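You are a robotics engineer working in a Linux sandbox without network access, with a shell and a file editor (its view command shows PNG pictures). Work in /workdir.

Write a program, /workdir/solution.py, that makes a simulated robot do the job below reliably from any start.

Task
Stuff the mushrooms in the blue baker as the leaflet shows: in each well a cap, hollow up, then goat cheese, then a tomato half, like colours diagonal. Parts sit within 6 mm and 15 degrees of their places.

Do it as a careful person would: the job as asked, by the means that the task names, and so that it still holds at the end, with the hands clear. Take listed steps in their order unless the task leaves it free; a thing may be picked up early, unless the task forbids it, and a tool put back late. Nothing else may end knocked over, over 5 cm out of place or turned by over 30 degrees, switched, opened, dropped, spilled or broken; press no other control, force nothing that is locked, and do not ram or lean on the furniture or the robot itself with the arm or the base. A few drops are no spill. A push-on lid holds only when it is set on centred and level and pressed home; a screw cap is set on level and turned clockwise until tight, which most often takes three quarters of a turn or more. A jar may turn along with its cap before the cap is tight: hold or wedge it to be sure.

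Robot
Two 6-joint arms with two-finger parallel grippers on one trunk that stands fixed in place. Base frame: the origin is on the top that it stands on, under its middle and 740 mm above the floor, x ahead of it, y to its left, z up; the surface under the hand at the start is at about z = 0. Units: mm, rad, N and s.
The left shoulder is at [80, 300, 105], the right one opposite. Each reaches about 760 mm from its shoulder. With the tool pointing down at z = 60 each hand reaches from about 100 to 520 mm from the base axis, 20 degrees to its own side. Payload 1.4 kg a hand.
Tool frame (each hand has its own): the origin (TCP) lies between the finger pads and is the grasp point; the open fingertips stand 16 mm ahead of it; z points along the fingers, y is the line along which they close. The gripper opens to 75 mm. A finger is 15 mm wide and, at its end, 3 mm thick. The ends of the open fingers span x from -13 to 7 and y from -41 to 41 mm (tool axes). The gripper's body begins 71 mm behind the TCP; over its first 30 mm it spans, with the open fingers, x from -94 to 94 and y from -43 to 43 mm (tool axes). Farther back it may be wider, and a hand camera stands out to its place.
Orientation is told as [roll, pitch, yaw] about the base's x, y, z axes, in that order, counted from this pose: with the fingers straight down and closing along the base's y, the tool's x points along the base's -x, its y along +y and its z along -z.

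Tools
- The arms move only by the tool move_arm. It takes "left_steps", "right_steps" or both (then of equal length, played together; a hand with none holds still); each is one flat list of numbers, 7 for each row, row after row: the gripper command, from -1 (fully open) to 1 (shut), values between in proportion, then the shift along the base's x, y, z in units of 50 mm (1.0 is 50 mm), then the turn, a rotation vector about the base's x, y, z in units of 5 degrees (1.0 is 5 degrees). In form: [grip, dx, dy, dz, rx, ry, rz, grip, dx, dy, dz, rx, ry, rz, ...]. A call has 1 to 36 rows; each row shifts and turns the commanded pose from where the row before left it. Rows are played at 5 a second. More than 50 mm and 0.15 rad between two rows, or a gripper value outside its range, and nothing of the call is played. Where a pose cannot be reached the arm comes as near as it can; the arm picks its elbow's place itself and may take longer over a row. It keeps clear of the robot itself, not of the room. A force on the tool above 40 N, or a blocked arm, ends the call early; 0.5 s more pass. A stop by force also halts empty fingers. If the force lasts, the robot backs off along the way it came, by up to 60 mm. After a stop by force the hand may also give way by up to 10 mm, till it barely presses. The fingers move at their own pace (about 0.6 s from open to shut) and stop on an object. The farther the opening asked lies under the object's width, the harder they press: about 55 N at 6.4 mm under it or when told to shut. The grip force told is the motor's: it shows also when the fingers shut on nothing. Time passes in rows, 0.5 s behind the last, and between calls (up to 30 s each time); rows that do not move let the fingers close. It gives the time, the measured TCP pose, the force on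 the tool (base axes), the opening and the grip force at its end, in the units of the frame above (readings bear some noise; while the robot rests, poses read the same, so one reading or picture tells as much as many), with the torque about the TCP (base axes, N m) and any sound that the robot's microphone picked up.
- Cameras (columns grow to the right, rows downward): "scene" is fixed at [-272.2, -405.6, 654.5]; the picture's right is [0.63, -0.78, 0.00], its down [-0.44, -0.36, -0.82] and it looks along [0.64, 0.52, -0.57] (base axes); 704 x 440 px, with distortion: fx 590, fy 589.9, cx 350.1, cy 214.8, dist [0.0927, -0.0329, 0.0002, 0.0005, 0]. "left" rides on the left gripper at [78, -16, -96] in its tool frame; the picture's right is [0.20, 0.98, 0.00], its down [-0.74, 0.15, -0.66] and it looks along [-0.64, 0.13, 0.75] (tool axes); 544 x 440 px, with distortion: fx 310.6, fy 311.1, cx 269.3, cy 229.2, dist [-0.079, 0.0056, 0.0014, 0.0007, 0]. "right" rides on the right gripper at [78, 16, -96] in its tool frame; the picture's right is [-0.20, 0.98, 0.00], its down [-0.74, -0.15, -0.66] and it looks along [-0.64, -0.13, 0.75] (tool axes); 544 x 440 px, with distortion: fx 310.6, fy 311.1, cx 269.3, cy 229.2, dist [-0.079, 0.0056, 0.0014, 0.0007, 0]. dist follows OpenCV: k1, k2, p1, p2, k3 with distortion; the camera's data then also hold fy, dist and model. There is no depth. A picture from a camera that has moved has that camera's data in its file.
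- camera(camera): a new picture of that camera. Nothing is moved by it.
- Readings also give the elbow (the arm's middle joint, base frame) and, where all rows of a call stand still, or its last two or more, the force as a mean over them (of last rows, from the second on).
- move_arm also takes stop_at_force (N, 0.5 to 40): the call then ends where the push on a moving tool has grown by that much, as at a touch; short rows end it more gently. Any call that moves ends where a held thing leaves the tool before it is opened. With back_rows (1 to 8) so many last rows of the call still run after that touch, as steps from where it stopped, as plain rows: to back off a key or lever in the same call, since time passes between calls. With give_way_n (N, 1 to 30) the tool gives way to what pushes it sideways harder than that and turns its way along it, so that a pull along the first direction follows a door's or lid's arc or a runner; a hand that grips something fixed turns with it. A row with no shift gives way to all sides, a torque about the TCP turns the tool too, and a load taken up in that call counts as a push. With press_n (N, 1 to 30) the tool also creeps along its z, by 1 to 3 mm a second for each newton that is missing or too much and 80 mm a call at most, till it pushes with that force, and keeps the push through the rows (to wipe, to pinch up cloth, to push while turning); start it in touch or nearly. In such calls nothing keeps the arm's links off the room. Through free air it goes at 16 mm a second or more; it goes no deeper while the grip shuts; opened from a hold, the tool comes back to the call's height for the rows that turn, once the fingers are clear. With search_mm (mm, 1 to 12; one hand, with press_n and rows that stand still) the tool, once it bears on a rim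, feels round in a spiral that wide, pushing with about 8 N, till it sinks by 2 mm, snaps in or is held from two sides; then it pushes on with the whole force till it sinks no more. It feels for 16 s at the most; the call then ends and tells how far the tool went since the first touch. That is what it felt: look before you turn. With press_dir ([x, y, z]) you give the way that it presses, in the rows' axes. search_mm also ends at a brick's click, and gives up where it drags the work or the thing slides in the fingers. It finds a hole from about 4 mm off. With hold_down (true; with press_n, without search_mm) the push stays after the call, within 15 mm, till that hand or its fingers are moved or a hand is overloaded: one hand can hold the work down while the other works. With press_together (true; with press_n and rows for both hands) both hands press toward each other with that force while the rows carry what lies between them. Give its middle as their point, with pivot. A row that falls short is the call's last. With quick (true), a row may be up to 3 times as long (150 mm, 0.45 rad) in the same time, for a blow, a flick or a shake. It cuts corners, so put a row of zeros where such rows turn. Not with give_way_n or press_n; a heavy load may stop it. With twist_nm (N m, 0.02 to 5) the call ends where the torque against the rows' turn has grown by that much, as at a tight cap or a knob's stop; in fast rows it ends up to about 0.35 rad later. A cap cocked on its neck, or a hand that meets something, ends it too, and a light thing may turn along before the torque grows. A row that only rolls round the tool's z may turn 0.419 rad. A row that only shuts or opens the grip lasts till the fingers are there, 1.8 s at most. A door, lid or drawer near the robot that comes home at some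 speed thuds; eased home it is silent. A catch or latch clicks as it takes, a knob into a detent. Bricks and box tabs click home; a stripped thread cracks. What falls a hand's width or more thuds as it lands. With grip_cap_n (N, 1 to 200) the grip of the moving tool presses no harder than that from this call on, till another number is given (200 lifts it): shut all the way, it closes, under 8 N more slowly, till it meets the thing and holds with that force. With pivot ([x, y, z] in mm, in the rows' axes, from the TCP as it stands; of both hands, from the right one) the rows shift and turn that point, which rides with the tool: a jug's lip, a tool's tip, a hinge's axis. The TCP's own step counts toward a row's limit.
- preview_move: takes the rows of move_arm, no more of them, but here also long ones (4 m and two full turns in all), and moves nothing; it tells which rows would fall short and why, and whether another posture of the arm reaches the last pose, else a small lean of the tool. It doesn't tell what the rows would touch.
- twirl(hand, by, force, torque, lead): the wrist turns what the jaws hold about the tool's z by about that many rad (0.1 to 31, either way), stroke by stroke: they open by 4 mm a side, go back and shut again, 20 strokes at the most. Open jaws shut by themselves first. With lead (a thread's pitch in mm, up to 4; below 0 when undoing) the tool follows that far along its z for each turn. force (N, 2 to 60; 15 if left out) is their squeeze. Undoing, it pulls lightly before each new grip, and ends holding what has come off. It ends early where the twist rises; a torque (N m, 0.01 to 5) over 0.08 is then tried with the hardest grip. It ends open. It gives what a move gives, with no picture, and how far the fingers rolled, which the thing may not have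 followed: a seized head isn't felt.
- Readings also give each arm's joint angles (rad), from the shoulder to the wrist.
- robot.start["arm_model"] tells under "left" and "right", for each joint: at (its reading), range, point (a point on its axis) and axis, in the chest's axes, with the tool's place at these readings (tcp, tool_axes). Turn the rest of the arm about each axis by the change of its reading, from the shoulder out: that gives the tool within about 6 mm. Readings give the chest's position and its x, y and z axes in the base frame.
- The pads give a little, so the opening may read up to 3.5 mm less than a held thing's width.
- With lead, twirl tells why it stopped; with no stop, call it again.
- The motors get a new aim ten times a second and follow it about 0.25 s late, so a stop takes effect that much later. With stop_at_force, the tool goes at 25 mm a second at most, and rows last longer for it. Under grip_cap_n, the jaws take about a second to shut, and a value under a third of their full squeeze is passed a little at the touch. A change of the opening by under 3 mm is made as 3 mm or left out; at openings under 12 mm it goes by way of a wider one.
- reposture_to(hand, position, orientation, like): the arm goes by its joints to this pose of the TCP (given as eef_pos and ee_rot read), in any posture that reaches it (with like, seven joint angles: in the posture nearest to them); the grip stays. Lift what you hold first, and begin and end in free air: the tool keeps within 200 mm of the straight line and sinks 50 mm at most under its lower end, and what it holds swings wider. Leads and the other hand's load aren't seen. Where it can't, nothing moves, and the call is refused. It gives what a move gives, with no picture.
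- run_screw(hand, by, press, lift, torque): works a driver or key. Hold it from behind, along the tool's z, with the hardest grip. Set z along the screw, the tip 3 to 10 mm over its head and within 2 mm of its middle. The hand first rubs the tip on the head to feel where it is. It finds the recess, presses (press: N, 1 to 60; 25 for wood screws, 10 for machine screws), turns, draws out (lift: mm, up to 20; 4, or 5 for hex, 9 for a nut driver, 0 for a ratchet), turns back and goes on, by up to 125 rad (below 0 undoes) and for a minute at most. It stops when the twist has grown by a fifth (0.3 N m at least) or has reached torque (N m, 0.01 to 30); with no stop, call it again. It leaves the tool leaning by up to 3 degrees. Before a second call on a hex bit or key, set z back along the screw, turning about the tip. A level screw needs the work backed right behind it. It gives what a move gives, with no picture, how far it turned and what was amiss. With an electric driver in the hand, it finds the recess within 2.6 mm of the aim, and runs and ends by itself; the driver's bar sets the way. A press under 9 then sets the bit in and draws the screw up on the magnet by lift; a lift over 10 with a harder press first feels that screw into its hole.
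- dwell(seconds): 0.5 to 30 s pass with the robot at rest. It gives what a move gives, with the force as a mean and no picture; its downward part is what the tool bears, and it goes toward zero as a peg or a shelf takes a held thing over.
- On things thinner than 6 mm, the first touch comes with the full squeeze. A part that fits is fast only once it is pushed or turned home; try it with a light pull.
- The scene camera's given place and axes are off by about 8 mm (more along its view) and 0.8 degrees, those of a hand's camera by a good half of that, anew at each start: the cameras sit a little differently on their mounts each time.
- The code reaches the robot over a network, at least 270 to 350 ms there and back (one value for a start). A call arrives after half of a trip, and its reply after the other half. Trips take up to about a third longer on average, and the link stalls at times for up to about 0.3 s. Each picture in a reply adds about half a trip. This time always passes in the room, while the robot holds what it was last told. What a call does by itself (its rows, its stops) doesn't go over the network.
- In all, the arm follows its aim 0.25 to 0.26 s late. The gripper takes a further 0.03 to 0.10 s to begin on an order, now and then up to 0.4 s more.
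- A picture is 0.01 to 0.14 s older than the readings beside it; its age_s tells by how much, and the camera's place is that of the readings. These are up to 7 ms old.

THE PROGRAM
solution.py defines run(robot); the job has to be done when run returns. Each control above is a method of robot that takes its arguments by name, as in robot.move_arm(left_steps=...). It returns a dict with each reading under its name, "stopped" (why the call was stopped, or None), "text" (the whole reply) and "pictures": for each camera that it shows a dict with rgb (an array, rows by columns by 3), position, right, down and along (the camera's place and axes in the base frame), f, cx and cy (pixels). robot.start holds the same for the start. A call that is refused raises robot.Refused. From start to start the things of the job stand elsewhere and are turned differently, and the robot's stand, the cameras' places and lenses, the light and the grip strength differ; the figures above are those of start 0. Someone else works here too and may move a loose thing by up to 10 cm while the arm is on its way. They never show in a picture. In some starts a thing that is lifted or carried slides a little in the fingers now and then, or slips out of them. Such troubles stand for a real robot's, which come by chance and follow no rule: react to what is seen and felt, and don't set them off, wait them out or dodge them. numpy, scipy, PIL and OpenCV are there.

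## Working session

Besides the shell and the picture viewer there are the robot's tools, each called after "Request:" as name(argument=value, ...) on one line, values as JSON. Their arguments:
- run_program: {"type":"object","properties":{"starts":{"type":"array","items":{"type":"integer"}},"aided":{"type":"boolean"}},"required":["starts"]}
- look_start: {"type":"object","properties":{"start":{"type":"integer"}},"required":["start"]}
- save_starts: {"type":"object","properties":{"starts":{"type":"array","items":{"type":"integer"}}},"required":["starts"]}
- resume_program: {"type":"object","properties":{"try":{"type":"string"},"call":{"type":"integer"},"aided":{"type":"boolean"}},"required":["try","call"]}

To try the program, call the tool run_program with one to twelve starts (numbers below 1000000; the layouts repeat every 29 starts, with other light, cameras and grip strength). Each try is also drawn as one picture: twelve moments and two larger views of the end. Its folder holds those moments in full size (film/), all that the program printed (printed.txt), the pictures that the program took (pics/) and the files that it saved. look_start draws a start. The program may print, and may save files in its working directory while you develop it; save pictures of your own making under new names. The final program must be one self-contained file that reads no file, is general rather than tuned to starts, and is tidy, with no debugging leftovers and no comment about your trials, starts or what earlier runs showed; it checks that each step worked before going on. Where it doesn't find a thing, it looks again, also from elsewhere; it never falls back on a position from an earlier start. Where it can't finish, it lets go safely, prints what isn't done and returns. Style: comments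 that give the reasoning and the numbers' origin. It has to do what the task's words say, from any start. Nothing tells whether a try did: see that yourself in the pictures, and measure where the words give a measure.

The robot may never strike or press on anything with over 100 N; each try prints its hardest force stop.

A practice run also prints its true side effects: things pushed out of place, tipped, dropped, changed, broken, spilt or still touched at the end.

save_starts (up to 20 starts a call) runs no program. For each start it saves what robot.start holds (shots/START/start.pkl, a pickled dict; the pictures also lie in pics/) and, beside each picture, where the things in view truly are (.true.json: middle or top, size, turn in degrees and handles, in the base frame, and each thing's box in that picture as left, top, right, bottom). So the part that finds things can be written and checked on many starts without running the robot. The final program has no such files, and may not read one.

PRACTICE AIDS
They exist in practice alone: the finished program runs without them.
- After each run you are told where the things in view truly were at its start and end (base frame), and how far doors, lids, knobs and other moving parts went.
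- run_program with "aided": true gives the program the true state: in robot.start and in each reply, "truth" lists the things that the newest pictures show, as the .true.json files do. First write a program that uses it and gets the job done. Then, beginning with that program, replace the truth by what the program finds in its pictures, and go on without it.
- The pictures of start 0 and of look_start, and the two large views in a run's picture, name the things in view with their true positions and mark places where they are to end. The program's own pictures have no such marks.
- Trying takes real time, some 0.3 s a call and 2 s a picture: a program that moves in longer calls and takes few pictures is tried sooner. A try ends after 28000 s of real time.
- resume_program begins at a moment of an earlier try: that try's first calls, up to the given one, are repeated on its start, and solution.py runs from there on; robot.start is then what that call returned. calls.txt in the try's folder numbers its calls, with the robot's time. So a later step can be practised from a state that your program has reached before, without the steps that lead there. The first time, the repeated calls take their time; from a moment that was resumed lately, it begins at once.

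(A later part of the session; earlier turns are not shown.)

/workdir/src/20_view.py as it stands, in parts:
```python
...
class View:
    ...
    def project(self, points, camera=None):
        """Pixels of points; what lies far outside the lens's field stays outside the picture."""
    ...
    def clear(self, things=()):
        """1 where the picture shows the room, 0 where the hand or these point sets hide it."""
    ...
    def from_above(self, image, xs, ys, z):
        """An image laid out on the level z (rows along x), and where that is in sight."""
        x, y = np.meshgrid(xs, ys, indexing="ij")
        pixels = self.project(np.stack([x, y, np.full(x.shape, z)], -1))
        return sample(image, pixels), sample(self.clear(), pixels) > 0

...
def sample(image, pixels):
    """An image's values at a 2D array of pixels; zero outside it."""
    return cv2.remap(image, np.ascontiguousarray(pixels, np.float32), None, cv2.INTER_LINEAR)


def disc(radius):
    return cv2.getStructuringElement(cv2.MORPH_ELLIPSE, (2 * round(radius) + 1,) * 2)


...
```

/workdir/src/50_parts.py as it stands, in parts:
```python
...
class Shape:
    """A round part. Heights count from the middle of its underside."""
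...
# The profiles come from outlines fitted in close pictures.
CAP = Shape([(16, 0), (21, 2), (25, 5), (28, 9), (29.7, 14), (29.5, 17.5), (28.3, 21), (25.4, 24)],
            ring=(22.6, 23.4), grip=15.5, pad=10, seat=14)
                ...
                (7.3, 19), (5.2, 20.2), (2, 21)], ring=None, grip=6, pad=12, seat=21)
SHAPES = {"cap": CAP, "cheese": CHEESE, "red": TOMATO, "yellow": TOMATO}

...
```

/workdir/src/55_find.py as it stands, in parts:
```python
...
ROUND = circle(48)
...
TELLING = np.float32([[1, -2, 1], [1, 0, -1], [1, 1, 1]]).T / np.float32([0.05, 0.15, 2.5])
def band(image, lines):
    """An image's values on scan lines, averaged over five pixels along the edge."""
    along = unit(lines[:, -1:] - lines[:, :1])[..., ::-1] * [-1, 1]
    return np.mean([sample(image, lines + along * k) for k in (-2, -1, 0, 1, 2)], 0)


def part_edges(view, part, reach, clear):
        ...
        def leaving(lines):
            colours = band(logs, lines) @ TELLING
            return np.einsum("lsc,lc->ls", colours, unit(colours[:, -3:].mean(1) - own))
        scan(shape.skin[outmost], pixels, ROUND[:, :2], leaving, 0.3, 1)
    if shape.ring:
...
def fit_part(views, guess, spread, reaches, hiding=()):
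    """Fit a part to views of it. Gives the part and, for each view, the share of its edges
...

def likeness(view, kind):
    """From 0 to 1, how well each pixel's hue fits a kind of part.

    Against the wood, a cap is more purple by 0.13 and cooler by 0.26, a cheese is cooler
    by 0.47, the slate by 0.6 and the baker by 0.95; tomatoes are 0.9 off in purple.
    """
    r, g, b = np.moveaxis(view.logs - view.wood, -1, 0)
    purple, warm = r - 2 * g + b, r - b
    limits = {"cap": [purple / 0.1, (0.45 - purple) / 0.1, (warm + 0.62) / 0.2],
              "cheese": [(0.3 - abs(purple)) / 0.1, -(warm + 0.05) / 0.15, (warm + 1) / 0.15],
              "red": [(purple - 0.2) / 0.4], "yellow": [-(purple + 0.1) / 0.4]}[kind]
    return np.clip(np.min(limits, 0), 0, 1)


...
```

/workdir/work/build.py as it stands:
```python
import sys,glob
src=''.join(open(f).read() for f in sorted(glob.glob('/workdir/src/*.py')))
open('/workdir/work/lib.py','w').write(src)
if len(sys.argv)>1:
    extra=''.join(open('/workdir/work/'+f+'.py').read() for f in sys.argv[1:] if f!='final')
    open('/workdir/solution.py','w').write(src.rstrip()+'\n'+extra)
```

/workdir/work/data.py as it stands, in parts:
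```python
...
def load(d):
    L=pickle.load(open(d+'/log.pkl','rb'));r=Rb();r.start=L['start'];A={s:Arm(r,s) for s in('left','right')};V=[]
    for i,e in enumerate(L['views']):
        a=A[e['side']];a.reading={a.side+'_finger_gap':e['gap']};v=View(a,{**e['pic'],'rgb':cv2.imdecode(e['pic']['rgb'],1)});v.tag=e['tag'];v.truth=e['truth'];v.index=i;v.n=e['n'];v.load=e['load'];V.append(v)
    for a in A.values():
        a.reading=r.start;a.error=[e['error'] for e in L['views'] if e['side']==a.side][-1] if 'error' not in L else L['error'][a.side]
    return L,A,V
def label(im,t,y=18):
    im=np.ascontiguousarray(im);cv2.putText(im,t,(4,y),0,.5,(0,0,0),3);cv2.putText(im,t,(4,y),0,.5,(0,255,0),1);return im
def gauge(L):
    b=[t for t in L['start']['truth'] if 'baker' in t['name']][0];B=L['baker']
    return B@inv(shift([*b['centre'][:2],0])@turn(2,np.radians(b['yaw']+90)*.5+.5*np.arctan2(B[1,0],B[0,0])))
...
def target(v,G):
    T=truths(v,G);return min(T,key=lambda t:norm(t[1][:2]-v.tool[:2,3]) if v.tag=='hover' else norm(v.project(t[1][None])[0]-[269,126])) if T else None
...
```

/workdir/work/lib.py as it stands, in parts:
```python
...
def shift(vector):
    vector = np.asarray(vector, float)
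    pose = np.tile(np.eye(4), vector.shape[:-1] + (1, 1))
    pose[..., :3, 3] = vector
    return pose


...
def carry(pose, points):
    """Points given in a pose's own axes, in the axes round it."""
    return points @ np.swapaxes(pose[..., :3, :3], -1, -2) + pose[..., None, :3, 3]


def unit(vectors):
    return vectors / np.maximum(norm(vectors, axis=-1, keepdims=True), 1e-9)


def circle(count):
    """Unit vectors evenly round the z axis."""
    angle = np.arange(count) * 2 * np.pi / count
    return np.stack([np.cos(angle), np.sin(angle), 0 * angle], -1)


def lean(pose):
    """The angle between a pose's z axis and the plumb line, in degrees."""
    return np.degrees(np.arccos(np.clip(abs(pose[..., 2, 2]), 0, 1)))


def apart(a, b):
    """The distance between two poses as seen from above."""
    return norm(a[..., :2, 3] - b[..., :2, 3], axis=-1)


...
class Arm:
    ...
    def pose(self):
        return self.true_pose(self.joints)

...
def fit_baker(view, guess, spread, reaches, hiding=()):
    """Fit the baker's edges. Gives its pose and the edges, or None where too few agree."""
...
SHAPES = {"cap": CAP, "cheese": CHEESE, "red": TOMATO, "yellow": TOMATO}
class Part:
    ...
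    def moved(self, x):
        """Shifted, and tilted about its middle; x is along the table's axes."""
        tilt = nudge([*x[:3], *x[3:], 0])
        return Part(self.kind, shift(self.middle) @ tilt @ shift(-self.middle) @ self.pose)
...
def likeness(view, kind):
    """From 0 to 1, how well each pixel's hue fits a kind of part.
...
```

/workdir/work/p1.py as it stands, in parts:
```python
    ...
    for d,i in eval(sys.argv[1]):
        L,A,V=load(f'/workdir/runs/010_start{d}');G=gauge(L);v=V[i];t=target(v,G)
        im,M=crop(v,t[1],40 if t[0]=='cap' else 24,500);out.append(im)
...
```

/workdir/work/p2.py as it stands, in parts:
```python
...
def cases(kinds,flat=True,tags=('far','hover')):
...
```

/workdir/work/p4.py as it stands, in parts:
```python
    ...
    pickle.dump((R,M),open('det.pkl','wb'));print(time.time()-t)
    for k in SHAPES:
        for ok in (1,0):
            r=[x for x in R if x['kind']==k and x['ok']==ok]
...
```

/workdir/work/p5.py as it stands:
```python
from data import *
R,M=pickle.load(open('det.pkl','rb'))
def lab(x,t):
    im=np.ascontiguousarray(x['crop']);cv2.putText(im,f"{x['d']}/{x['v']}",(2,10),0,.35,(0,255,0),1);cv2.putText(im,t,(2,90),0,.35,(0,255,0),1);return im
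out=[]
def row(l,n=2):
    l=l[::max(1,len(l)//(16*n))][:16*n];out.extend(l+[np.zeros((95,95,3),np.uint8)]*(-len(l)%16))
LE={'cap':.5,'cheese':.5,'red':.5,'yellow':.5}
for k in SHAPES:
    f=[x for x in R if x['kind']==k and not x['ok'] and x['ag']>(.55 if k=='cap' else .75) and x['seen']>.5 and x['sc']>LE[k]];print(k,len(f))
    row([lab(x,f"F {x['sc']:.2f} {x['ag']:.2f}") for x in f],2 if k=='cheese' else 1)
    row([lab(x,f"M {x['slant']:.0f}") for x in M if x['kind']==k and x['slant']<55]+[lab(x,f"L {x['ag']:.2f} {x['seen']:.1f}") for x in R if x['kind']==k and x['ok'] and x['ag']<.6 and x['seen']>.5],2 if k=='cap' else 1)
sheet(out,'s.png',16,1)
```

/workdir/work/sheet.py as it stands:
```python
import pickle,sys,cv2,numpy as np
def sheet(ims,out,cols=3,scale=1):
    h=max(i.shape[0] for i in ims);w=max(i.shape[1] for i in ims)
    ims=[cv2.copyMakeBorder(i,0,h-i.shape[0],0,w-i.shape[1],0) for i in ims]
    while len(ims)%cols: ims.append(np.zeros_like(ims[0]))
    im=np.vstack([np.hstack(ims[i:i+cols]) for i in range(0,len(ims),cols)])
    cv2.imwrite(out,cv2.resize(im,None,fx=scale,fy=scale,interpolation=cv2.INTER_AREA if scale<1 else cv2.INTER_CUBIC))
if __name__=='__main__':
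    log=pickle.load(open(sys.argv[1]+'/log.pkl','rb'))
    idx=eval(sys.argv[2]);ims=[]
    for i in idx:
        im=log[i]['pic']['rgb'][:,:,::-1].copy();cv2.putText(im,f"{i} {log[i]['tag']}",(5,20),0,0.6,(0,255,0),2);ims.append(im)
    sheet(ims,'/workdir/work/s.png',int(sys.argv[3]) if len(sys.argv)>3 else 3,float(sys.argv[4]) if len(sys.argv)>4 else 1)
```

View /workdir/work/s.png

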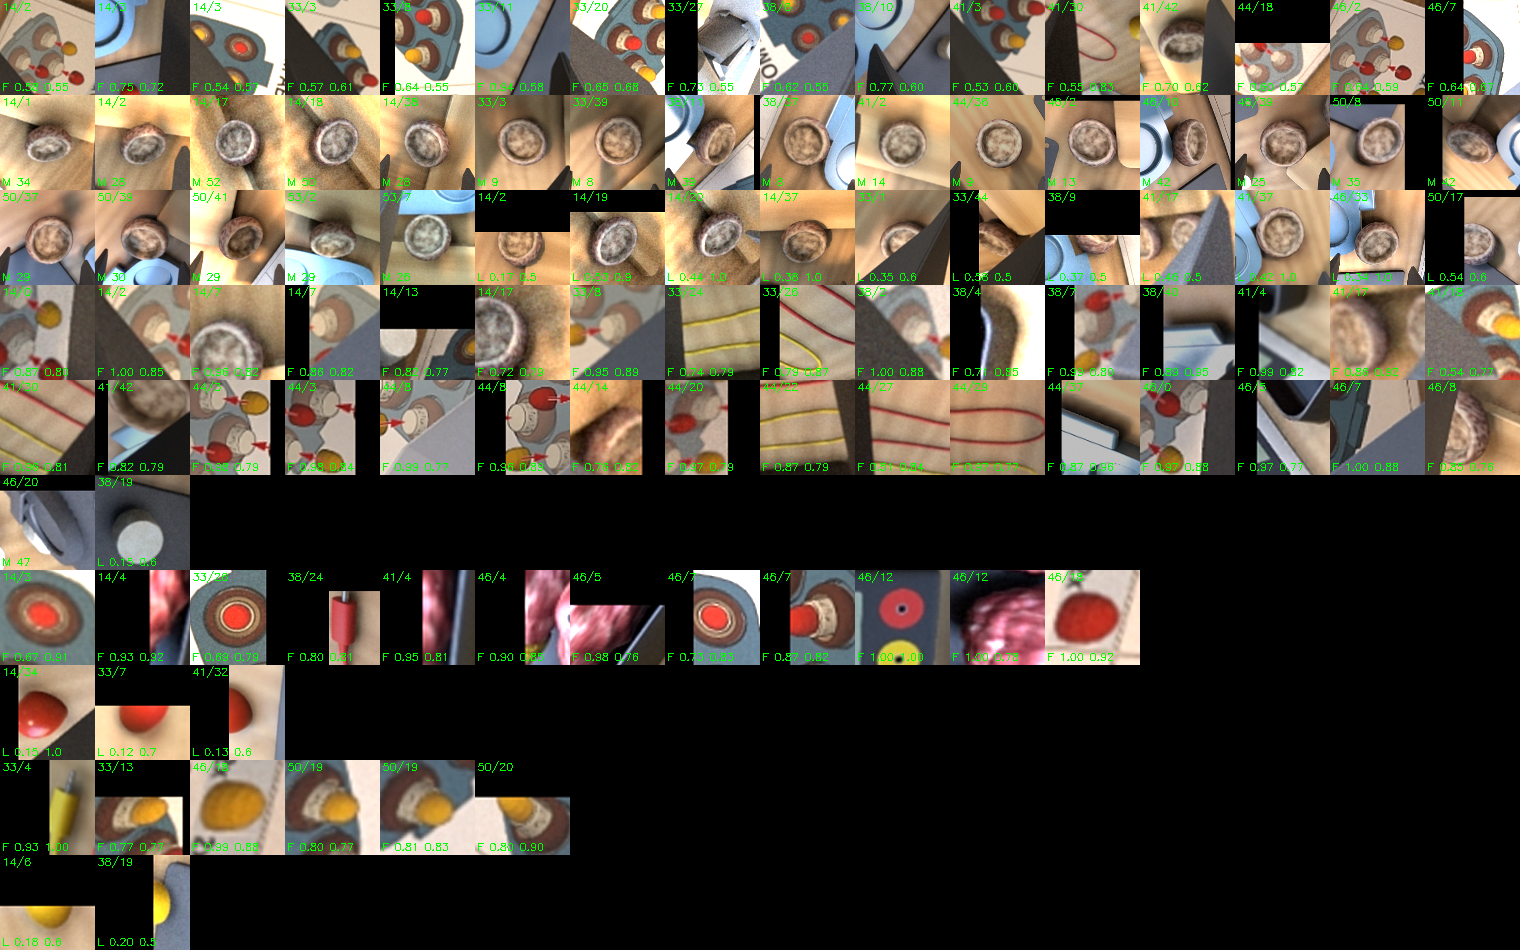

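```bash
cd /workdir/work && cat > p7.py <<'E'
from data import *
out=[]
for d,i in eval(sys.argv[1]):
    L,A,V=load(f'/workdir/runs/010_start{d}');v=V[i]
    r,g,b=np.moveaxis(v.logs-v.wood,-1,0);G=lambda a:np.repeat(np.clip(a*255,0,255).astype(np.uint8)[...,None],3,2)
    out+=[x[:340] for x in (label(v.rgb[:,:,::-1],f'{d}/{i}'),G((r-2*g+b)*2.5+.4),G(likeness(v,'cap')))]
sheet(out,'s.png',6,.5)
E
python3 p7.py "[(14,1),(14,17),(14,38),(33,3),(33,39),(38,37),(41,2),(44,36),(46,3),(46,32),(50,37),(53,7)]"
```

```text
(no output)
```

View /workdir/work/s.png

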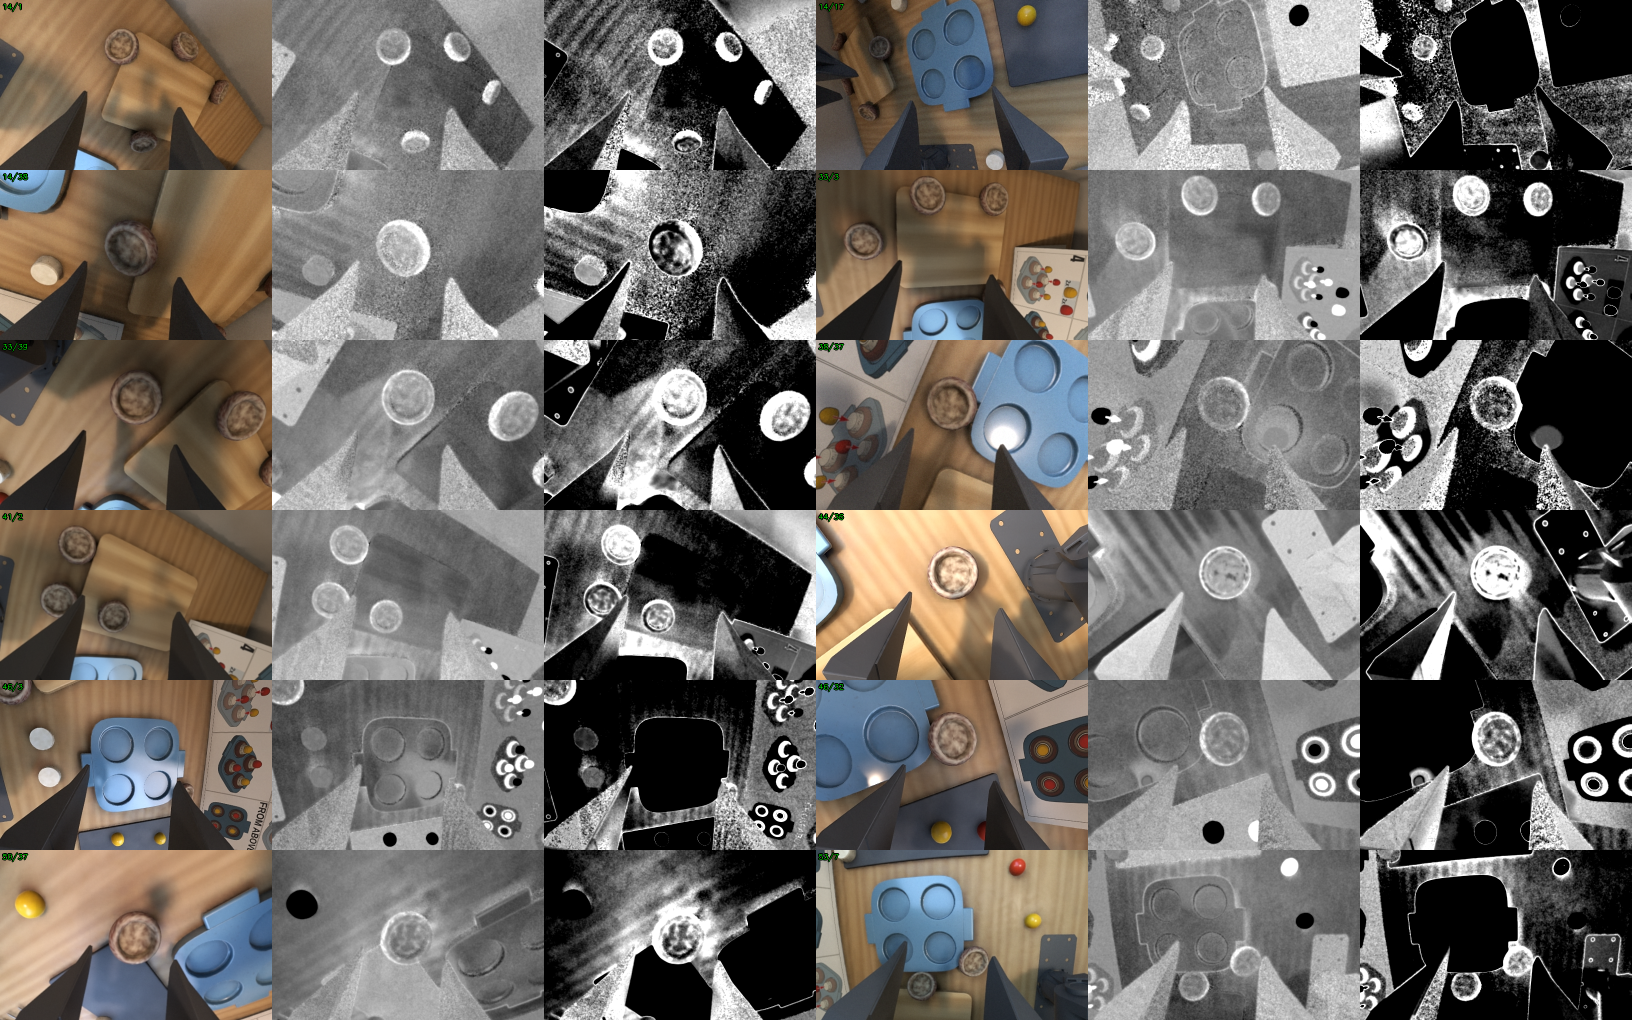

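```bash
cd /workdir && python3 - <<'E'
p='/workdir/src/55_find.py';s=open(p).read()
s=s[:s.index('def likeness')]
s+='''def tints(view):
    """For each kind of part, pictures in which it stands out from its ground by about 1 or more."""
    r, g, b = np.moveaxis(view.logs, -1, 0)
    purple = r - 2 * g + b
    # A cap is as purple as the slate, but warmer.
    return {"cap": [purple / 0.07, (r - b) / 0.3], "cheese": [np.minimum(r, b) / 0.25],
            "red": [purple / 0.4], "yellow": [-purple / 0.4]}


def spot_parts(view, kind, images):
    """Rough places of such parts: where its tint drops off all round a circle of its size."""
    step, shape, camera = 2.0, SHAPES[kind], view.camera[:3, 3]
    level = 4 + (shape.height if kind == "cheese" else shape.height / 2)
    reach = 1.5 * (camera[2] - level)       # beyond it the view is too flat
    xs, ys = (np.arange(max(low, middle - reach), min(high, middle + reach), step)
              for middle, low, high in zip(camera, (-40, -380), (680, 700)))
    tint, seen = view.from_above(np.dstack(images), xs, ys, level)
    tint = np.atleast_3d(cv2.GaussianBlur(np.float32(np.where(np.atleast_3d(seen), np.atleast_3d(tint), np.nan)), (3, 3), 0.8))

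    def ahead(image, mm):
        return np.roll(image, -(mm / step).round().astype(int), (0, 1))
    score = 0
    for way in circle(16)[:, :2]:
        drop = np.nan_to_num(np.clip(ahead(tint, -3 * way) - ahead(tint, 3 * way), -1, 1)).max(2)
        # A slanting view or a tilt makes an oval of the circle.
        score = score + np.max([ahead(drop, (shape.radius + k) * way) for k in (-4, 0, 4)], 0) / 16
    score = cv2.GaussianBlur(score, (0, 0), 1.5)
    best = (score == cv2.dilate(score, disc(shape.radius / step))) & (score > 0.5)
    return [(Part(kind, shift([xs[i], ys[j], 4])), score[i, j]) for i, j in np.argwhere(best)]


def find_parts(view, kinds=SHAPES):
    """The parts in a view, each with a mark from 0 to 1 for how well it was seen."""
    found, images = [], tints(view)
    for kind in kinds:
        for rough, score in spot_parts(view, kind, images[kind]):
            best = (0, 0, None)
            # Most parts lie level; one that doesn't fit so may lean on an edge, any way round.
            for tilt in [(0, 0), *(circle(5)[:, :2] * 0.45)]:
                part, [(shown, agree)] = fit_part([view], rough.moved([0, 0, 0, *tilt]),
                                                  [10, 10, 5, 0.25, 0.25], (8, 5, 3, 2))
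                if agree > best[0] + 0.05:
                    best = (agree, shown, part)
                if best[0] > 0.85 or best[0] < 0.2:
                    break
            agree, shown, part = best
            if part is not None:
                found.append((part, agree, shown, score))
    return found
'''
open(p,'w').write(s)
p='/workdir/work/p5.py';s=open(p).read()
s=s.replace("x['sc']>LE[k]]","x['sc']>LE[k] and x['mid'][0]<500 and lean(x['pose'])<50 and -12<x['pose'][2,3]<28]");open(p,'w').write(s)
E
python3 work/build.py && cd work && export OMP_NUM_THREADS=1 OPENBLAS_NUM_THREADS=1 && python3 p4.py 2>&1 | grep -v -i warn && python3 p5.py
```

```text
123.4845986366272
cap 1 243 sc [0.5, 0.52, 0.59, 0.87, 0.96, 0.98, 0.99] ag [0.27, 0.67, 0.79, 0.9, 0.97, 0.99, 1.0]
cap 0 1364 sc [0.5, 0.5, 0.51, 0.57, 0.73, 0.82, 0.93] ag [0.05, 0.06, 0.1, 0.2, 0.48, 0.6, 0.83]
  missed 12 steep 0
cheese 1 326 sc [0.5, 0.53, 0.59, 0.99, 0.99, 1.0, 1.0] ag [0.52, 0.81, 0.9, 1.0, 1.0, 1.0, 1.0]
cheese 0 3260 sc [0.5, 0.5, 0.52, 0.61, 0.76, 0.87, 0.97] ag [0.06, 0.12, 0.19, 0.4, 0.6, 0.73, 1.0]
  missed 8 steep 0
red 1 183 sc [0.52, 0.55, 0.67, 0.97, 0.99, 0.99, 0.99] ag [0.17, 0.86, 0.96, 1.0, 1.0, 1.0, 1.0]
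red 0 346 sc [0.5, 0.5, 0.52, 0.79, 0.91, 0.95, 0.98] ag [0.06, 0.1, 0.17, 0.42, 0.71, 0.83, 1.0]
  missed 2 steep 0
yellow 1 176 sc [0.5, 0.57, 0.81, 0.99, 0.99, 0.99, 1.0] ag [0.1, 0.16, 0.91, 1.0, 1.0, 1.0, 1.0]
yellow 0 301 sc [0.5, 0.51, 0.52, 0.73, 0.89, 0.94, 0.97] ag [0.05, 0.09, 0.15, 0.42, 0.69, 0.79, 0.94]
  missed 2 steep 0
cap 47
cheese 24
red 7
yellow 1
```

View /workdir/work/s.png

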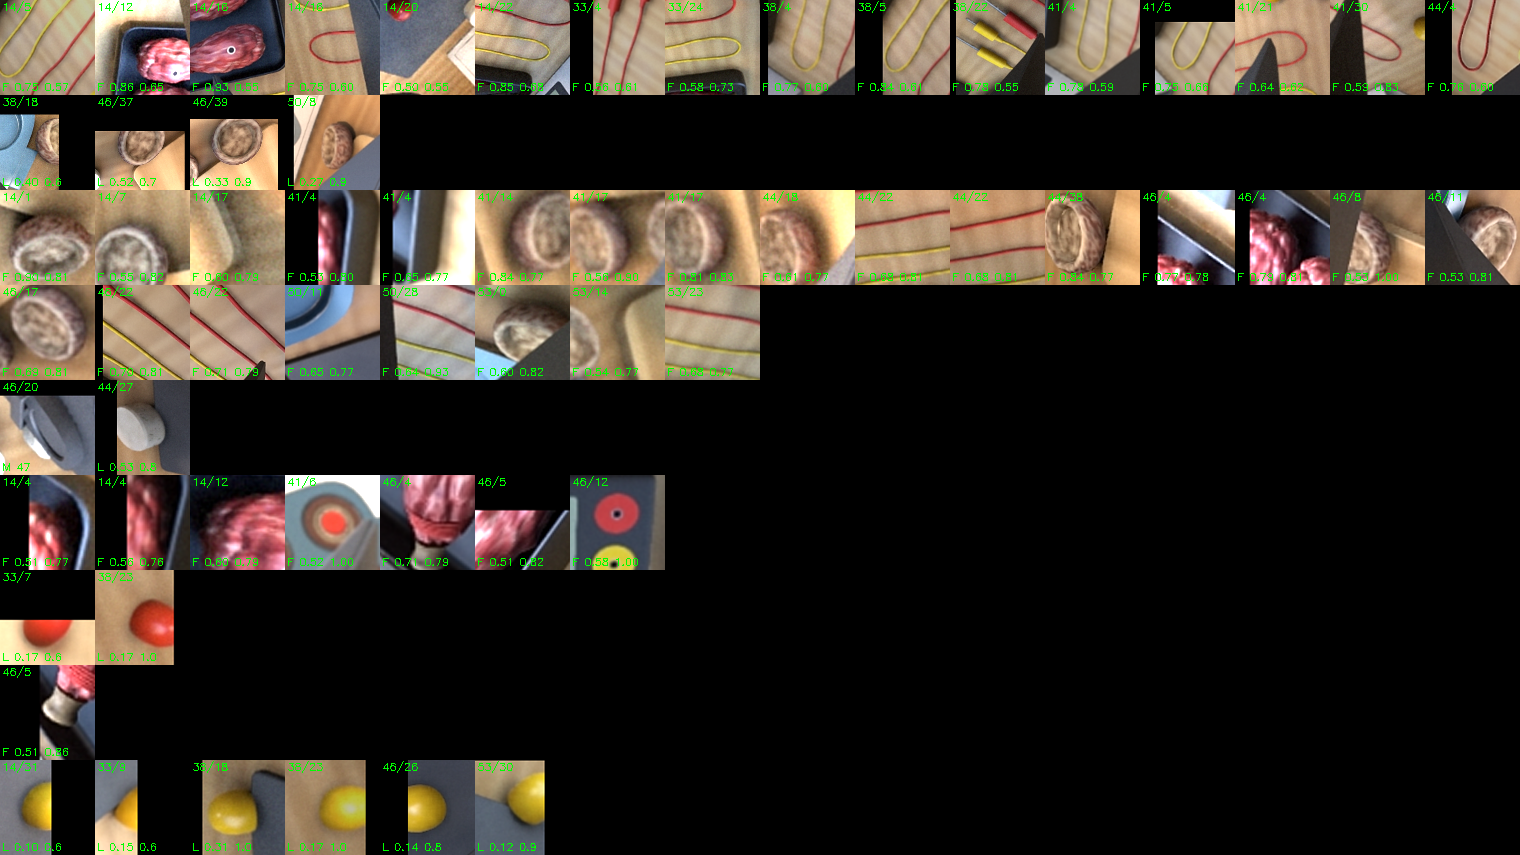

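```bash
cd /workdir && python3 - <<'E'
p='/workdir/src/55_find.py';s=open(p).read()
s=s[:s.index('def find_parts')]
s+='''def stands_out(view, part, images):
    """The share of a part's edge at which its whole inside has more of its tint than the ground."""
    radius, height = part.shape.ring if part.kind == "cheese" else (part.shape.radius, part.shape.grip)
    rim = view.project(carry(part.pose, ROUND * radius + [0, 0, height]))
    rays = rim.mean(0) + np.array([0.2, 0.4, 0.6, 0.8, 1.35])[:, None, None] * (rim - rim.mean(0))
    seen = sample(view.clear(), rays) > 0
    drops = []
    for image in images:
        values = sample(cv2.blur(image, (3, 3)), rays)
        inside = np.percentile(values[:-1][seen[:-1]], 40) if seen[:-1].any() else -np.inf
        drops.append(inside - values[-1])
    return np.clip(np.max(drops, 0), 0, 1)[seen[-1]].sum() / max(seen[-1].sum(), 1)


def find_parts(view, kinds=SHAPES):
    """The parts in a view, each with a mark from 0 to 1 for how well it was seen."""
    found, images = [], tints(view)
    for kind in kinds:
        for rough, score in spot_parts(view, kind, images[kind]):
            if stands_out(view, rough, images[kind]) < 0.2:
                continue
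            best = (0, 0, None)
            # Most parts lie level; one that doesn't fit so may lean on an edge, any way round.
            for tilt in [(0, 0), *(circle(5)[:, :2] * 0.45)]:
                part, [(shown, agree)] = fit_part([view], rough.moved([0, 0, 0, *tilt]),
                                                  [10, 10, 5, 0.25, 0.25], (8, 5, 3, 2))
                if agree > best[0] + 0.05:
                    best = (agree, shown, part)
                if best[0] > 0.85 or best[0] < 0.2:
                    break
            agree, shown, part = best
            if part is not None:
                found.append((part, agree, shown, (score, stands_out(view, part, images[kind]), stands_out(view, rough, images[kind]))))
    return found
'''
open(p,'w').write(s)
p='/workdir/work/p4.py';s=open(p).read()
s=s.replace("sc=sc,","sc=sc[0],so=sc[1],so0=sc[2],wood=v.wood,slant=np.degrees(np.arccos(unit(v.camera[:3,3]-q.middle)[2])),")
s=s[:s.index('    for k in SHAPES:\n        for ok')]
open(p,'w').write(s)
E
cat > work/p8.py <<'E'
from data import *
R,M=pickle.load(open('det.pkl','rb'));np.set_printoptions(precision=2)
R=[x for x in R if x['seen']>.75 and x['slant']<52 and (x['ok'] or x['mid'][0]<500 and lean(x['pose'])<50 and -12<x['pose'][2,3]<28)]
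for x in R: c=x['own']-x['wood'];x['pu']=c@[1,-2,1];x['wa']=c@[1,0,-1]
for k in SHAPES:
    r=[x for x in R if x['kind']==k and x['ok']];print(k,len(r),'missed',sum(x['kind']==k and x['slant']<50 for x in M))
    for f in('sc','so0','so','ag','pu','wa'): print('   ',f,np.percentile([x[f] for x in r],[0,1,3,10,50,100]))
    f=sorted([x for x in R if x['kind']==k and not x['ok']],key=lambda x:-x['ag']*x['so'])[:7]
    for x in f: print('    F',x['d'],x['v'],np.array([x[g] for g in('sc','so0','so','ag','pu','wa')]),x['mid'].round(),lean(x['pose']).round())
E
python3 work/build.py && cd work && export OMP_NUM_THREADS=1 OPENBLAS_NUM_THREADS=1 && python3 p4.py 2>&1 | grep -v -i warn && python3 p8.py
```

```text
174.1901752948761
cap 178 missed 0
    sc [0.52 0.67 0.7  0.77 0.9  0.99]
    so0 [0.39 0.41 0.5  0.62 0.79 1.  ]
    so [0.18 0.39 0.43 0.55 0.77 1.  ]
    ag [0.27 0.57 0.7  0.79 0.9  1.  ]
    pu [-0.05  0.03  0.04  0.05  0.08  0.25]
    wa [-0.61 -0.55 -0.52 -0.45 -0.25 -0.05]
    F 46 12 [0.83 0.81 0.95 0.57 0.79 0.06] [ 352. -288.   18.] 21.0
    F 14 16 [0.93 0.87 0.93 0.55 0.75 0.08] [ 357. -337.   16.] 28.0
    F 14 12 [ 0.86  0.73  0.76  0.65  0.48 -0.42] [ 334. -326.   15.] 50.0
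    F 46 4 [0.9  0.75 0.73 0.52 0.77 0.04] [ 358. -279.   13.] 12.0
    F 53 4 [ 0.8   0.3   0.63  0.6   0.04 -0.23] [ 423. -275.   16.] 26.0
    F 38 4 [ 0.77  0.31  0.62  0.6   0.05 -0.18] [ 425. -274.   15.] 25.0
    F 14 16 [ 0.74  0.2   0.66  0.56 -0.1  -0.27] [ 437. -250.   16.] 37.0
cheese 247 missed 1
    sc [0.71 0.75 0.79 0.92 0.99 1.  ]
    so0 [0.92 0.97 1.   1.   1.   1.  ]
    so [0.94 0.96 0.99 1.   1.   1.  ]
    ag [0.53 0.78 0.84 0.9  1.   1.  ]
    pu [-0.09 -0.06 -0.05  0.01  0.06  0.14]
    wa [-0.91 -0.79 -0.73 -0.64 -0.5  -0.25]
    F 14 1 [ 0.9   0.8   0.84  0.81  0.13 -0.58] [348. 390.  15.] 29.0
    F 46 4 [ 0.81  0.8   0.9   0.73  0.2  -0.58] [ 312. -303.   15.] 35.0
    F 50 20 [ 0.87  0.77  0.91  0.69  0.26 -0.13] [428. 353.  14.] 25.0
    F 46 4 [0.84 0.45 0.85 0.73 0.73 0.06] [ 351. -296.   13.] 40.0
    F 46 3 [ 0.75  0.81  0.85  0.7   0.08 -0.68] [413. 267.  15.] 33.0
    F 33 38 [ 0.72  0.65  0.98  0.6  -0.04  0.09] [466. 275.  12.] 41.0
    F 14 17 [ 0.6   0.63  0.74  0.79  0.03 -0.34] [261. 369.  14.] 27.0
red 140 missed 0
    sc [0.68 0.72 0.74 0.9  0.98 0.99]
    so0 [0.75 0.76 0.78 0.82 1.   1.  ]
    so [0.55 0.67 0.81 0.97 1.   1.  ]
    ag [0.17 0.86 0.92 0.96 1.   1.  ]
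    pu [0.65 0.67 0.72 0.77 0.92 1.07]
    wa [0.31 0.38 0.49 0.55 0.78 1.11]
    F 41 14 [0.93 0.98 0.98 0.62 0.83 0.16] [ 181. -187.   15.] 15.0
    F 33 13 [0.9  0.94 0.97 0.5  0.89 0.24] [ 234. -286.   15.] 17.0
    F 38 13 [0.86 0.95 0.96 0.5  0.93 0.4 ] [ 231. -188.   13.] 12.0
    F 46 16 [0.82 0.84 0.8  0.58 0.46 0.16] [ 436. -286.   13.] 9.0
    F 41 13 [0.85 0.88 0.96 0.48 0.85 0.21] [ 186. -187.   14.] 38.0
    F 14 4 [0.86 0.95 0.98 0.46 0.91 0.22] [ 228. -140.   15.] 19.0
    F 33 12 [0.87 0.98 0.97 0.46 0.96 0.39] [ 230. -285.   13.] 35.0
yellow 147 missed 0
    sc [0.74 0.83 0.89 0.95 0.99 1.  ]
    so0 [0.79 0.81 0.83 0.89 1.   1.  ]
    so [0.7  0.86 0.94 1.   1.   1.  ]
    ag [0.12 0.47 0.88 0.95 1.   1.  ]
    pu [-1.16 -1.12 -1.06 -1.   -0.89 -0.51]
    wa [0.08 0.27 0.43 0.58 0.8  1.11]
    F 38 13 [ 0.91  0.97  0.97  0.52 -0.71  0.41] [ 231. -268.   15.] 14.0
    F 14 13 [ 0.88  0.96  0.95  0.52 -0.83  0.63] [ 235. -216.   14.] 41.0
    F 41 5 [ 0.79  0.65  0.85  0.55 -0.12 -0.13] [498.  67.  17.] 28.0
    F 41 13 [ 0.89  0.97  0.98  0.46 -0.82  0.53] [ 186. -268.   15.] 11.0
    F 53 13 [ 0.9   0.98  0.98  0.44 -0.85  0.71] [ 235. -269.   14.] 20.0
    F 53 12 [ 0.86  0.97  0.96  0.44 -0.47  0.43] [ 231. -274.   14.] 17.0
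    F 46 13 [ 0.85  0.98  0.97  0.42 -1.02  0.69] [ 232. -169.   13.] 10.0
```

```bash
cd /workdir/work && cat > p9.py <<'E'
from data import *
from multiprocessing import Pool
cv2.setNumThreads(1)
def one(d):
    L,A,V=load(d);G=gauge(L);O=[]
    for f,h in zip(V,V[1:]):
        if f.tag=='far' and h.tag=='hover':
            k,c,t=target(h,G);F=[x[0] for x in find_parts(f,[k]) if norm(x[0].middle-c)<14 and x[1]>.6]
            if not F: continue
            sp=[10,10,10,.25,.25]
            H=[x[0] for x in find_parts(h,[k]) if norm(x[0].middle-c)<14 and x[1]>.6]
            if not H: print('no hover det',d,h.index,k);continue
            a,_=fit_part([h],H[0],sp,(3,2));b,s=fit_part([f,h],H[0],sp,(4,3,2));e,_=fit_part([h],H[0].moved([0,0,0,0,0]),sp,(2,))
            O.append((k,t['tilt'],h.arm.side=='left',*[v for p in(F[0],a,b) for v in(p.middle[2]-c[2],lean(p.pose))],s[0][1],s[1][1],norm((a.middle-c)[:2]),d[-2:],h.index))
    return O
if __name__=='__main__':
    O=sum(Pool(2).map(one,sorted(glob.glob('/workdir/runs/010_*'))),[])
    for ks in(['cap'],['cheese'],['red','yellow']):
        for left in(1,0):
            X=np.array([o[1:-2] for o in O if o[0] in ks and o[2]==left],float)
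            if not len(X): continue
            fl=X[:,0]==0;print(ks,'LR'[1-left],len(X),'z far/hover/joint mean',X[:,[2,4,6]].mean(0),'sd',X[:,[2,4,6]].std(0),'flat tilt mean',X[fl][:,[3,5,7]].mean(0),'max',X[fl][:,[3,5,7]].max(0),'agree min',X[:,8:10].min(0),'xy',X[:,10].mean().round(1),X[:,10].max().round(1))
            if (~fl).any(): print(X[~fl][:,[0,3,5,7]].T)
E
export OMP_NUM_THREADS=1 OPENBLAS_NUM_THREADS=1 && python3 p9.py
```

```text
['cap'] L 21 z far/hover/joint mean [-0.1  0.8  1.1] sd [2.3 1.7 1.9] flat tilt mean [2.1 1.6 2.4] max [4.5 3.1 5.2] agree min [0.2 0.6] xy 3.0 9.1
[[29.  12.  25.  15.  11.  17.  19.  20.  15.  28.  23.  31. ]
 [28.4 13.8 21.6 15.6  8.8 17.1 16.8 19.4 17.5 26.3 20.7 30.8]
 [27.6  5.8 24.7 15.5 12.3 18.1 17.5 19.9 12.4 27.3 20.7 27.3]
 [29.8 12.  23.1 15.2 12.  18.6 16.6 22.9 15.4 27.9 23.4 31.3]]
['cheese'] L 16 z far/hover/joint mean [3.1 2.  1.4] sd [1.6 1.9 2.3] flat tilt mean [3.5 2.4 2.7] max [8.5 4.  4.9] agree min [0.1 0.7] xy 1.7 5.6
['cheese'] R 12 z far/hover/joint mean [ 0.2 -2.3 -2. ] sd [2.  1.3 3.4] flat tilt mean [4.8 1.6 2.5] max [10.1  3.6  5.3] agree min [0.2 0.7] xy 1.8 3.5
[[19.  17. ]
 [13.1  7.2]
 [17.4 17.2]
 [14.  18.3]]
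['red', 'yellow'] L 16 z far/hover/joint mean [0.2 1.4 1.1] sd [2.9 3.1 2.7] flat tilt mean [3.6 4.2 6.5] max [ 8.2  7.  13.9] agree min [0.1 0.6] xy 2.7 5.9
[[27. ]
 [18. ]
 [24. ]
 [17.8]]
['red', 'yellow'] R 15 z far/hover/joint mean [-3.2 -3.1 -2.2] sd [1.9 3.3 2.6] flat tilt mean [8.4 5.7 6.9] max [28.3 13.7 11.9] agree min [0.2 0.8] xy 2.7 5.5
[[20.  26.  18. ]
 [ 7.8  6.5 12.3]
 [15.2 14.2 17.4]
 [11.   4.7 15.9]]
```

```bash
cd /workdir && python3 - <<'E'
p='/workdir/src/55_find.py';s=open(p).read()
s=s.replace('''            colours = band(logs, lines) @ TELLING
            return np.einsum("lsc,lc->ls", colours, unit(colours[:, -3:].mean(1) - own))
''','''            # Logs would shift a blurred edge to its dark side, so only the direction comes from them.
            colours = band(view.soft, lines) + 8
            away = unit(np.log(colours[:, -3:].mean(1)) @ TELLING - own)
            return np.einsum("lsc,lc->ls", colours / colours.mean(1, keepdims=True) @ TELLING, away)
''')
open(p,'w').write(s)
E
python3 work/build.py && cd work && export OMP_NUM_THREADS=1 OPENBLAS_NUM_THREADS=1 && python3 p2.py red,yellow | tail -2 && python3 p2.py cap | tail -2 && python3 p9.py
```

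```text
mad outline 0.27 ring 0 0 [3985 1454 1499 2114 2023 3091  529  443    0    0    0    0]
[[12.7, 0.0], [13.0, 3.0], [13.1, 6.0], [12.8, 9.0], [12.1, 12.1], [11.0, 15.2], [9.4, 17.3], [7.5, 19.2], [5.3, 20.4], [2.0, 21.1]]
mad outline 0.44 ring 0.28 [22.6 24.1] [   0    0  119  483 1533 1310 1193  190 1537 1036]
[[16.0, 0.1], [20.9, 2.2], [24.8, 5.2], [27.8, 9.1], [29.6, 14.0], [29.7, 17.5], [28.5, 21.1], [25.7, 24.3]]
['cap'] L 21 z far/hover/joint mean [-0.5  0.9  1.1] sd [2.4 1.8 2. ] flat tilt mean [2.6 1.4 2.5] max [4.7 2.6 5.7] agree min [0.2 0.6] xy 2.7 9.3
[[29.  12.  25.  15.  11.  17.  19.  20.  15.  28.  23.  31. ]
 [28.  11.2 25.2 17.   9.9 17.8 17.8 21.1 17.1 27.8 21.8 30.7]
 [28.4  8.  25.8 15.7 12.6 17.8 18.2 19.2 13.2 28.4 22.6 28.6]
 [30.1 14.1 24.5 16.2 12.6 18.6 17.4 22.8 16.1 29.1 24.3 31.5]]
['cheese'] L 16 z far/hover/joint mean [3.1 2.  1.4] sd [1.6 1.9 2.3] flat tilt mean [3.5 2.4 2.7] max [8.5 4.  4.9] agree min [0.1 0.7] xy 1.7 5.6
['cheese'] R 12 z far/hover/joint mean [ 0.2 -2.3 -2. ] sd [2.  1.3 3.4] flat tilt mean [4.8 1.6 2.5] max [10.1  3.6  5.3] agree min [0.2 0.7] xy 1.8 3.5
[[19.  17. ]
 [13.1  7.2]
 [17.4 17.2]
 [14.  18.3]]
['red', 'yellow'] L 16 z far/hover/joint mean [1.8 3.4 2.4] sd [2.2 2.  3.9] flat tilt mean [2.5 4.  5.4] max [3.8 9.5 9.3] agree min [0.2 0.8] xy 2.0 5.1
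[[27. ]
 [18.7]
 [23.4]
 [26.5]]
['red', 'yellow'] R 15 z far/hover/joint mean [-1.5 -0.9 -2. ] sd [2.  2.  2.6] flat tilt mean [4.4 4.  4.8] max [ 9.2  8.2 11. ] agree min [0.3 0.8] xy 2.7 5.2
[[20.  26.  18. ]
 [ 1.4 12.5 13.7]
 [15.  19.7 23. ]
 [ 8.9 16.9 21.7]]
```

```bash
cd /workdir && python3 - <<'E'
p='/workdir/src/50_parts.py';s=open(p).read()
a=s.index('CAP = Shape');b=s.index('SHAPES =')
s=s[:a]+'''CAP = Shape([(16, 0), (21, 2.2), (24.8, 5.2), (27.8, 9), (29.6, 14), (29.7, 17.5), (28.5, 21), (25.7, 24.3)],
            ring=(22.6, 24), grip=15.5, pad=10, seat=14)
CHEESE = Shape([(17, 0), (17, 20)], ring=(16.3, 20), grip=16, pad=12, seat=20)
TOMATO = Shape([(12.8, 0), (13.1, 3), (13.1, 6), (12.8, 9), (12.1, 12.1), (11, 15.2), (9.4, 17.3),
                (7.5, 19.2), (5.3, 20.4), (2, 21.1)], ring=None, grip=6, pad=12, seat=21)
'''+s[b:]
open(p,'w').write(s)
E
python3 work/build.py; cd work && cat > p10.py <<'E'
from p2 import *
O={}
for ks in(['cap'],['cheese'],['red','yellow']):
    X=[]
    for d,v,p,t in cases(ks,tags=('far','hover','survey')):
        B=pickle.load(open(f'/workdir/runs/010_start{d}/log.pkl','rb'))['baker'] if d not in O else O[d];O[d]=B
        if apart(B,p.pose)>190: continue
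        r=fit_baker(v,B,[4,4,4,.02,.02,.02],(6,4,3,2))
        if r is None or len(r[1].points)<130: continue
        q,[(seen,ag)]=fit_part([v],p,[10,10,10,.02,.02],(8,5,3,2))
        if ag>.75: X.append((carry(inv(r[0]),q.pose[None,:3,3])[0,2]-t['foot_top_z'][0],norm(q.middle-v.camera[:3,3]),q.pose[2,3]-t['foot_top_z'][0],r[0][2,3],int(d)))
    X=np.array(X);print(ks,len(X),'rel z mean',X[:,0].mean().round(2),'sd',X[:,0].std().round(2),'dist',X[:,1].mean().round(),'abs',X[:,2].mean().round(2),'baker z',X[:,3].mean().round(2),X[:,3].std().round(2),{int(d):X[X[:,4]==d,0].mean().round(1).item() for d in set(X[:,4])})
E
export OMP_NUM_THREADS=1 OPENBLAS_NUM_THREADS=1 && python3 p10.py
```

```text
Traceback (most recent call last):
  File "/workdir/work/p10.py", line 12, in <module>
    X=np.array(X);print(ks,len(X),'rel z mean',X[:,0].mean().round(2),'sd',X[:,0].std().round(2),'dist',X[:,1].mean().round(),'abs',X[:,2].mean().round(2),'baker z',X[:,3].mean().round(2),X[:,3].std().round(2),{int(d):X[X[:,4]==d,0].mean().round(1).item() for d in set(X[:,4])})
                                               ~^^^^^
IndexError: too many indices for array: array is 1-dimensional, but 2 were indexed
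```

```bash
cd /workdir/work && sed -i 's/len(r\[1\].points)<130/len(r[1].points)<70/; s/apart(B,p.pose)>190/apart(B,p.pose)>230/; s/    X=np.array(X);print/    if not X: continue\n    X=np.array(X);print/' p10.py && export OMP_NUM_THREADS=1 OPENBLAS_NUM_THREADS=1 && python3 p10.py
```

```text
['cheese'] 22 rel z mean -0.39 sd 2.59 dist 202.0 abs 0.92 baker z -0.16 1.09 {38: 0.5, 44: -2.7, 46: -2.2, 14: 0.4, 53: 1.0}
['red', 'yellow'] 21 rel z mean -1.08 sd 2.2 dist 203.0 abs 0.65 baker z 0.23 1.06 {38: -1.5, 41: -1.5, 14: -1.0, 46: -0.9, 53: 0.1}
```

```bash
cd /workdir && python3 - <<'E'
import json,glob
S=set()
for f in glob.glob('shots/*/pics/000_scene.true.json'):
    for t in json.load(open(f))['things']:
        if 'size' in t: S.add((t['name'],tuple(t['size'])))
for s in sorted(S): print(s)
E
```

```text
('blue mushroom baker', (176.0, 212.0, 15.0))
('goat cheese round', (34.0, 34.0, 20.0))
('green-tied lamb shank', (135.0, 55.0, 55.0))
('mushroom cap', (59.0, 59.0, 24.0))
('red tomato half', (27.0, 26.0, 21.0))
('red-tied lamb shank', (135.0, 55.0, 55.0))
('roasting tin', (290.0, 175.0, 28.0))
('small maple board', (175.0, 220.0, 12.0))
('yellow probe', (12.0, 12.0, 86.0))
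('yellow tomato half', (27.0, 26.0, 21.0))
('yellow-tied lamb shank', (135.0, 55.0, 55.0))
```

```bash
cd /workdir && python3 - <<'E'
import pickle,glob
S={}
for d in glob.glob('runs/010_*'):
    L=pickle.load(open(d+'/log.pkl','rb'))
    for v in L['views']:
        for t in v['truth']:
            S.setdefault(t['name'],set()).add(tuple(t.get('size',[])))
for s in sorted(S): print(s,S[s])
E
```

```text
blue mushroom baker {(176.0, 212.0, 15.0)}
goat cheese round {(34.0, 34.0, 20.0)}
green-tied lamb shank {(135.0, 55.0, 55.0)}
leaflet {(420.0, 193.0, 265.0)}
mushroom cap {(59.0, 59.0, 24.0)}
oven thermometer {(135.0, 75.0, 32.0)}
red plug {(12.0, 12.0, 50.0)}
red probe {(12.0, 12.0, 86.0)}
red probe lead {()}
red tomato half {(27.0, 26.0, 21.0)}
red-tied lamb shank {(135.0, 55.0, 55.0)}
roasting tin {(290.0, 175.0, 28.0)}
slate board {(145.0, 280.0, 7.0)}
small maple board {(175.0, 220.0, 12.0)}
yellow plug {(12.0, 12.0, 50.0)}
yellow probe {(12.0, 12.0, 86.0)}
yellow probe lead {()}
yellow tomato half {(27.0, 26.0, 21.0)}
yellow-tied lamb shank {(135.0, 55.0, 55.0)}
```

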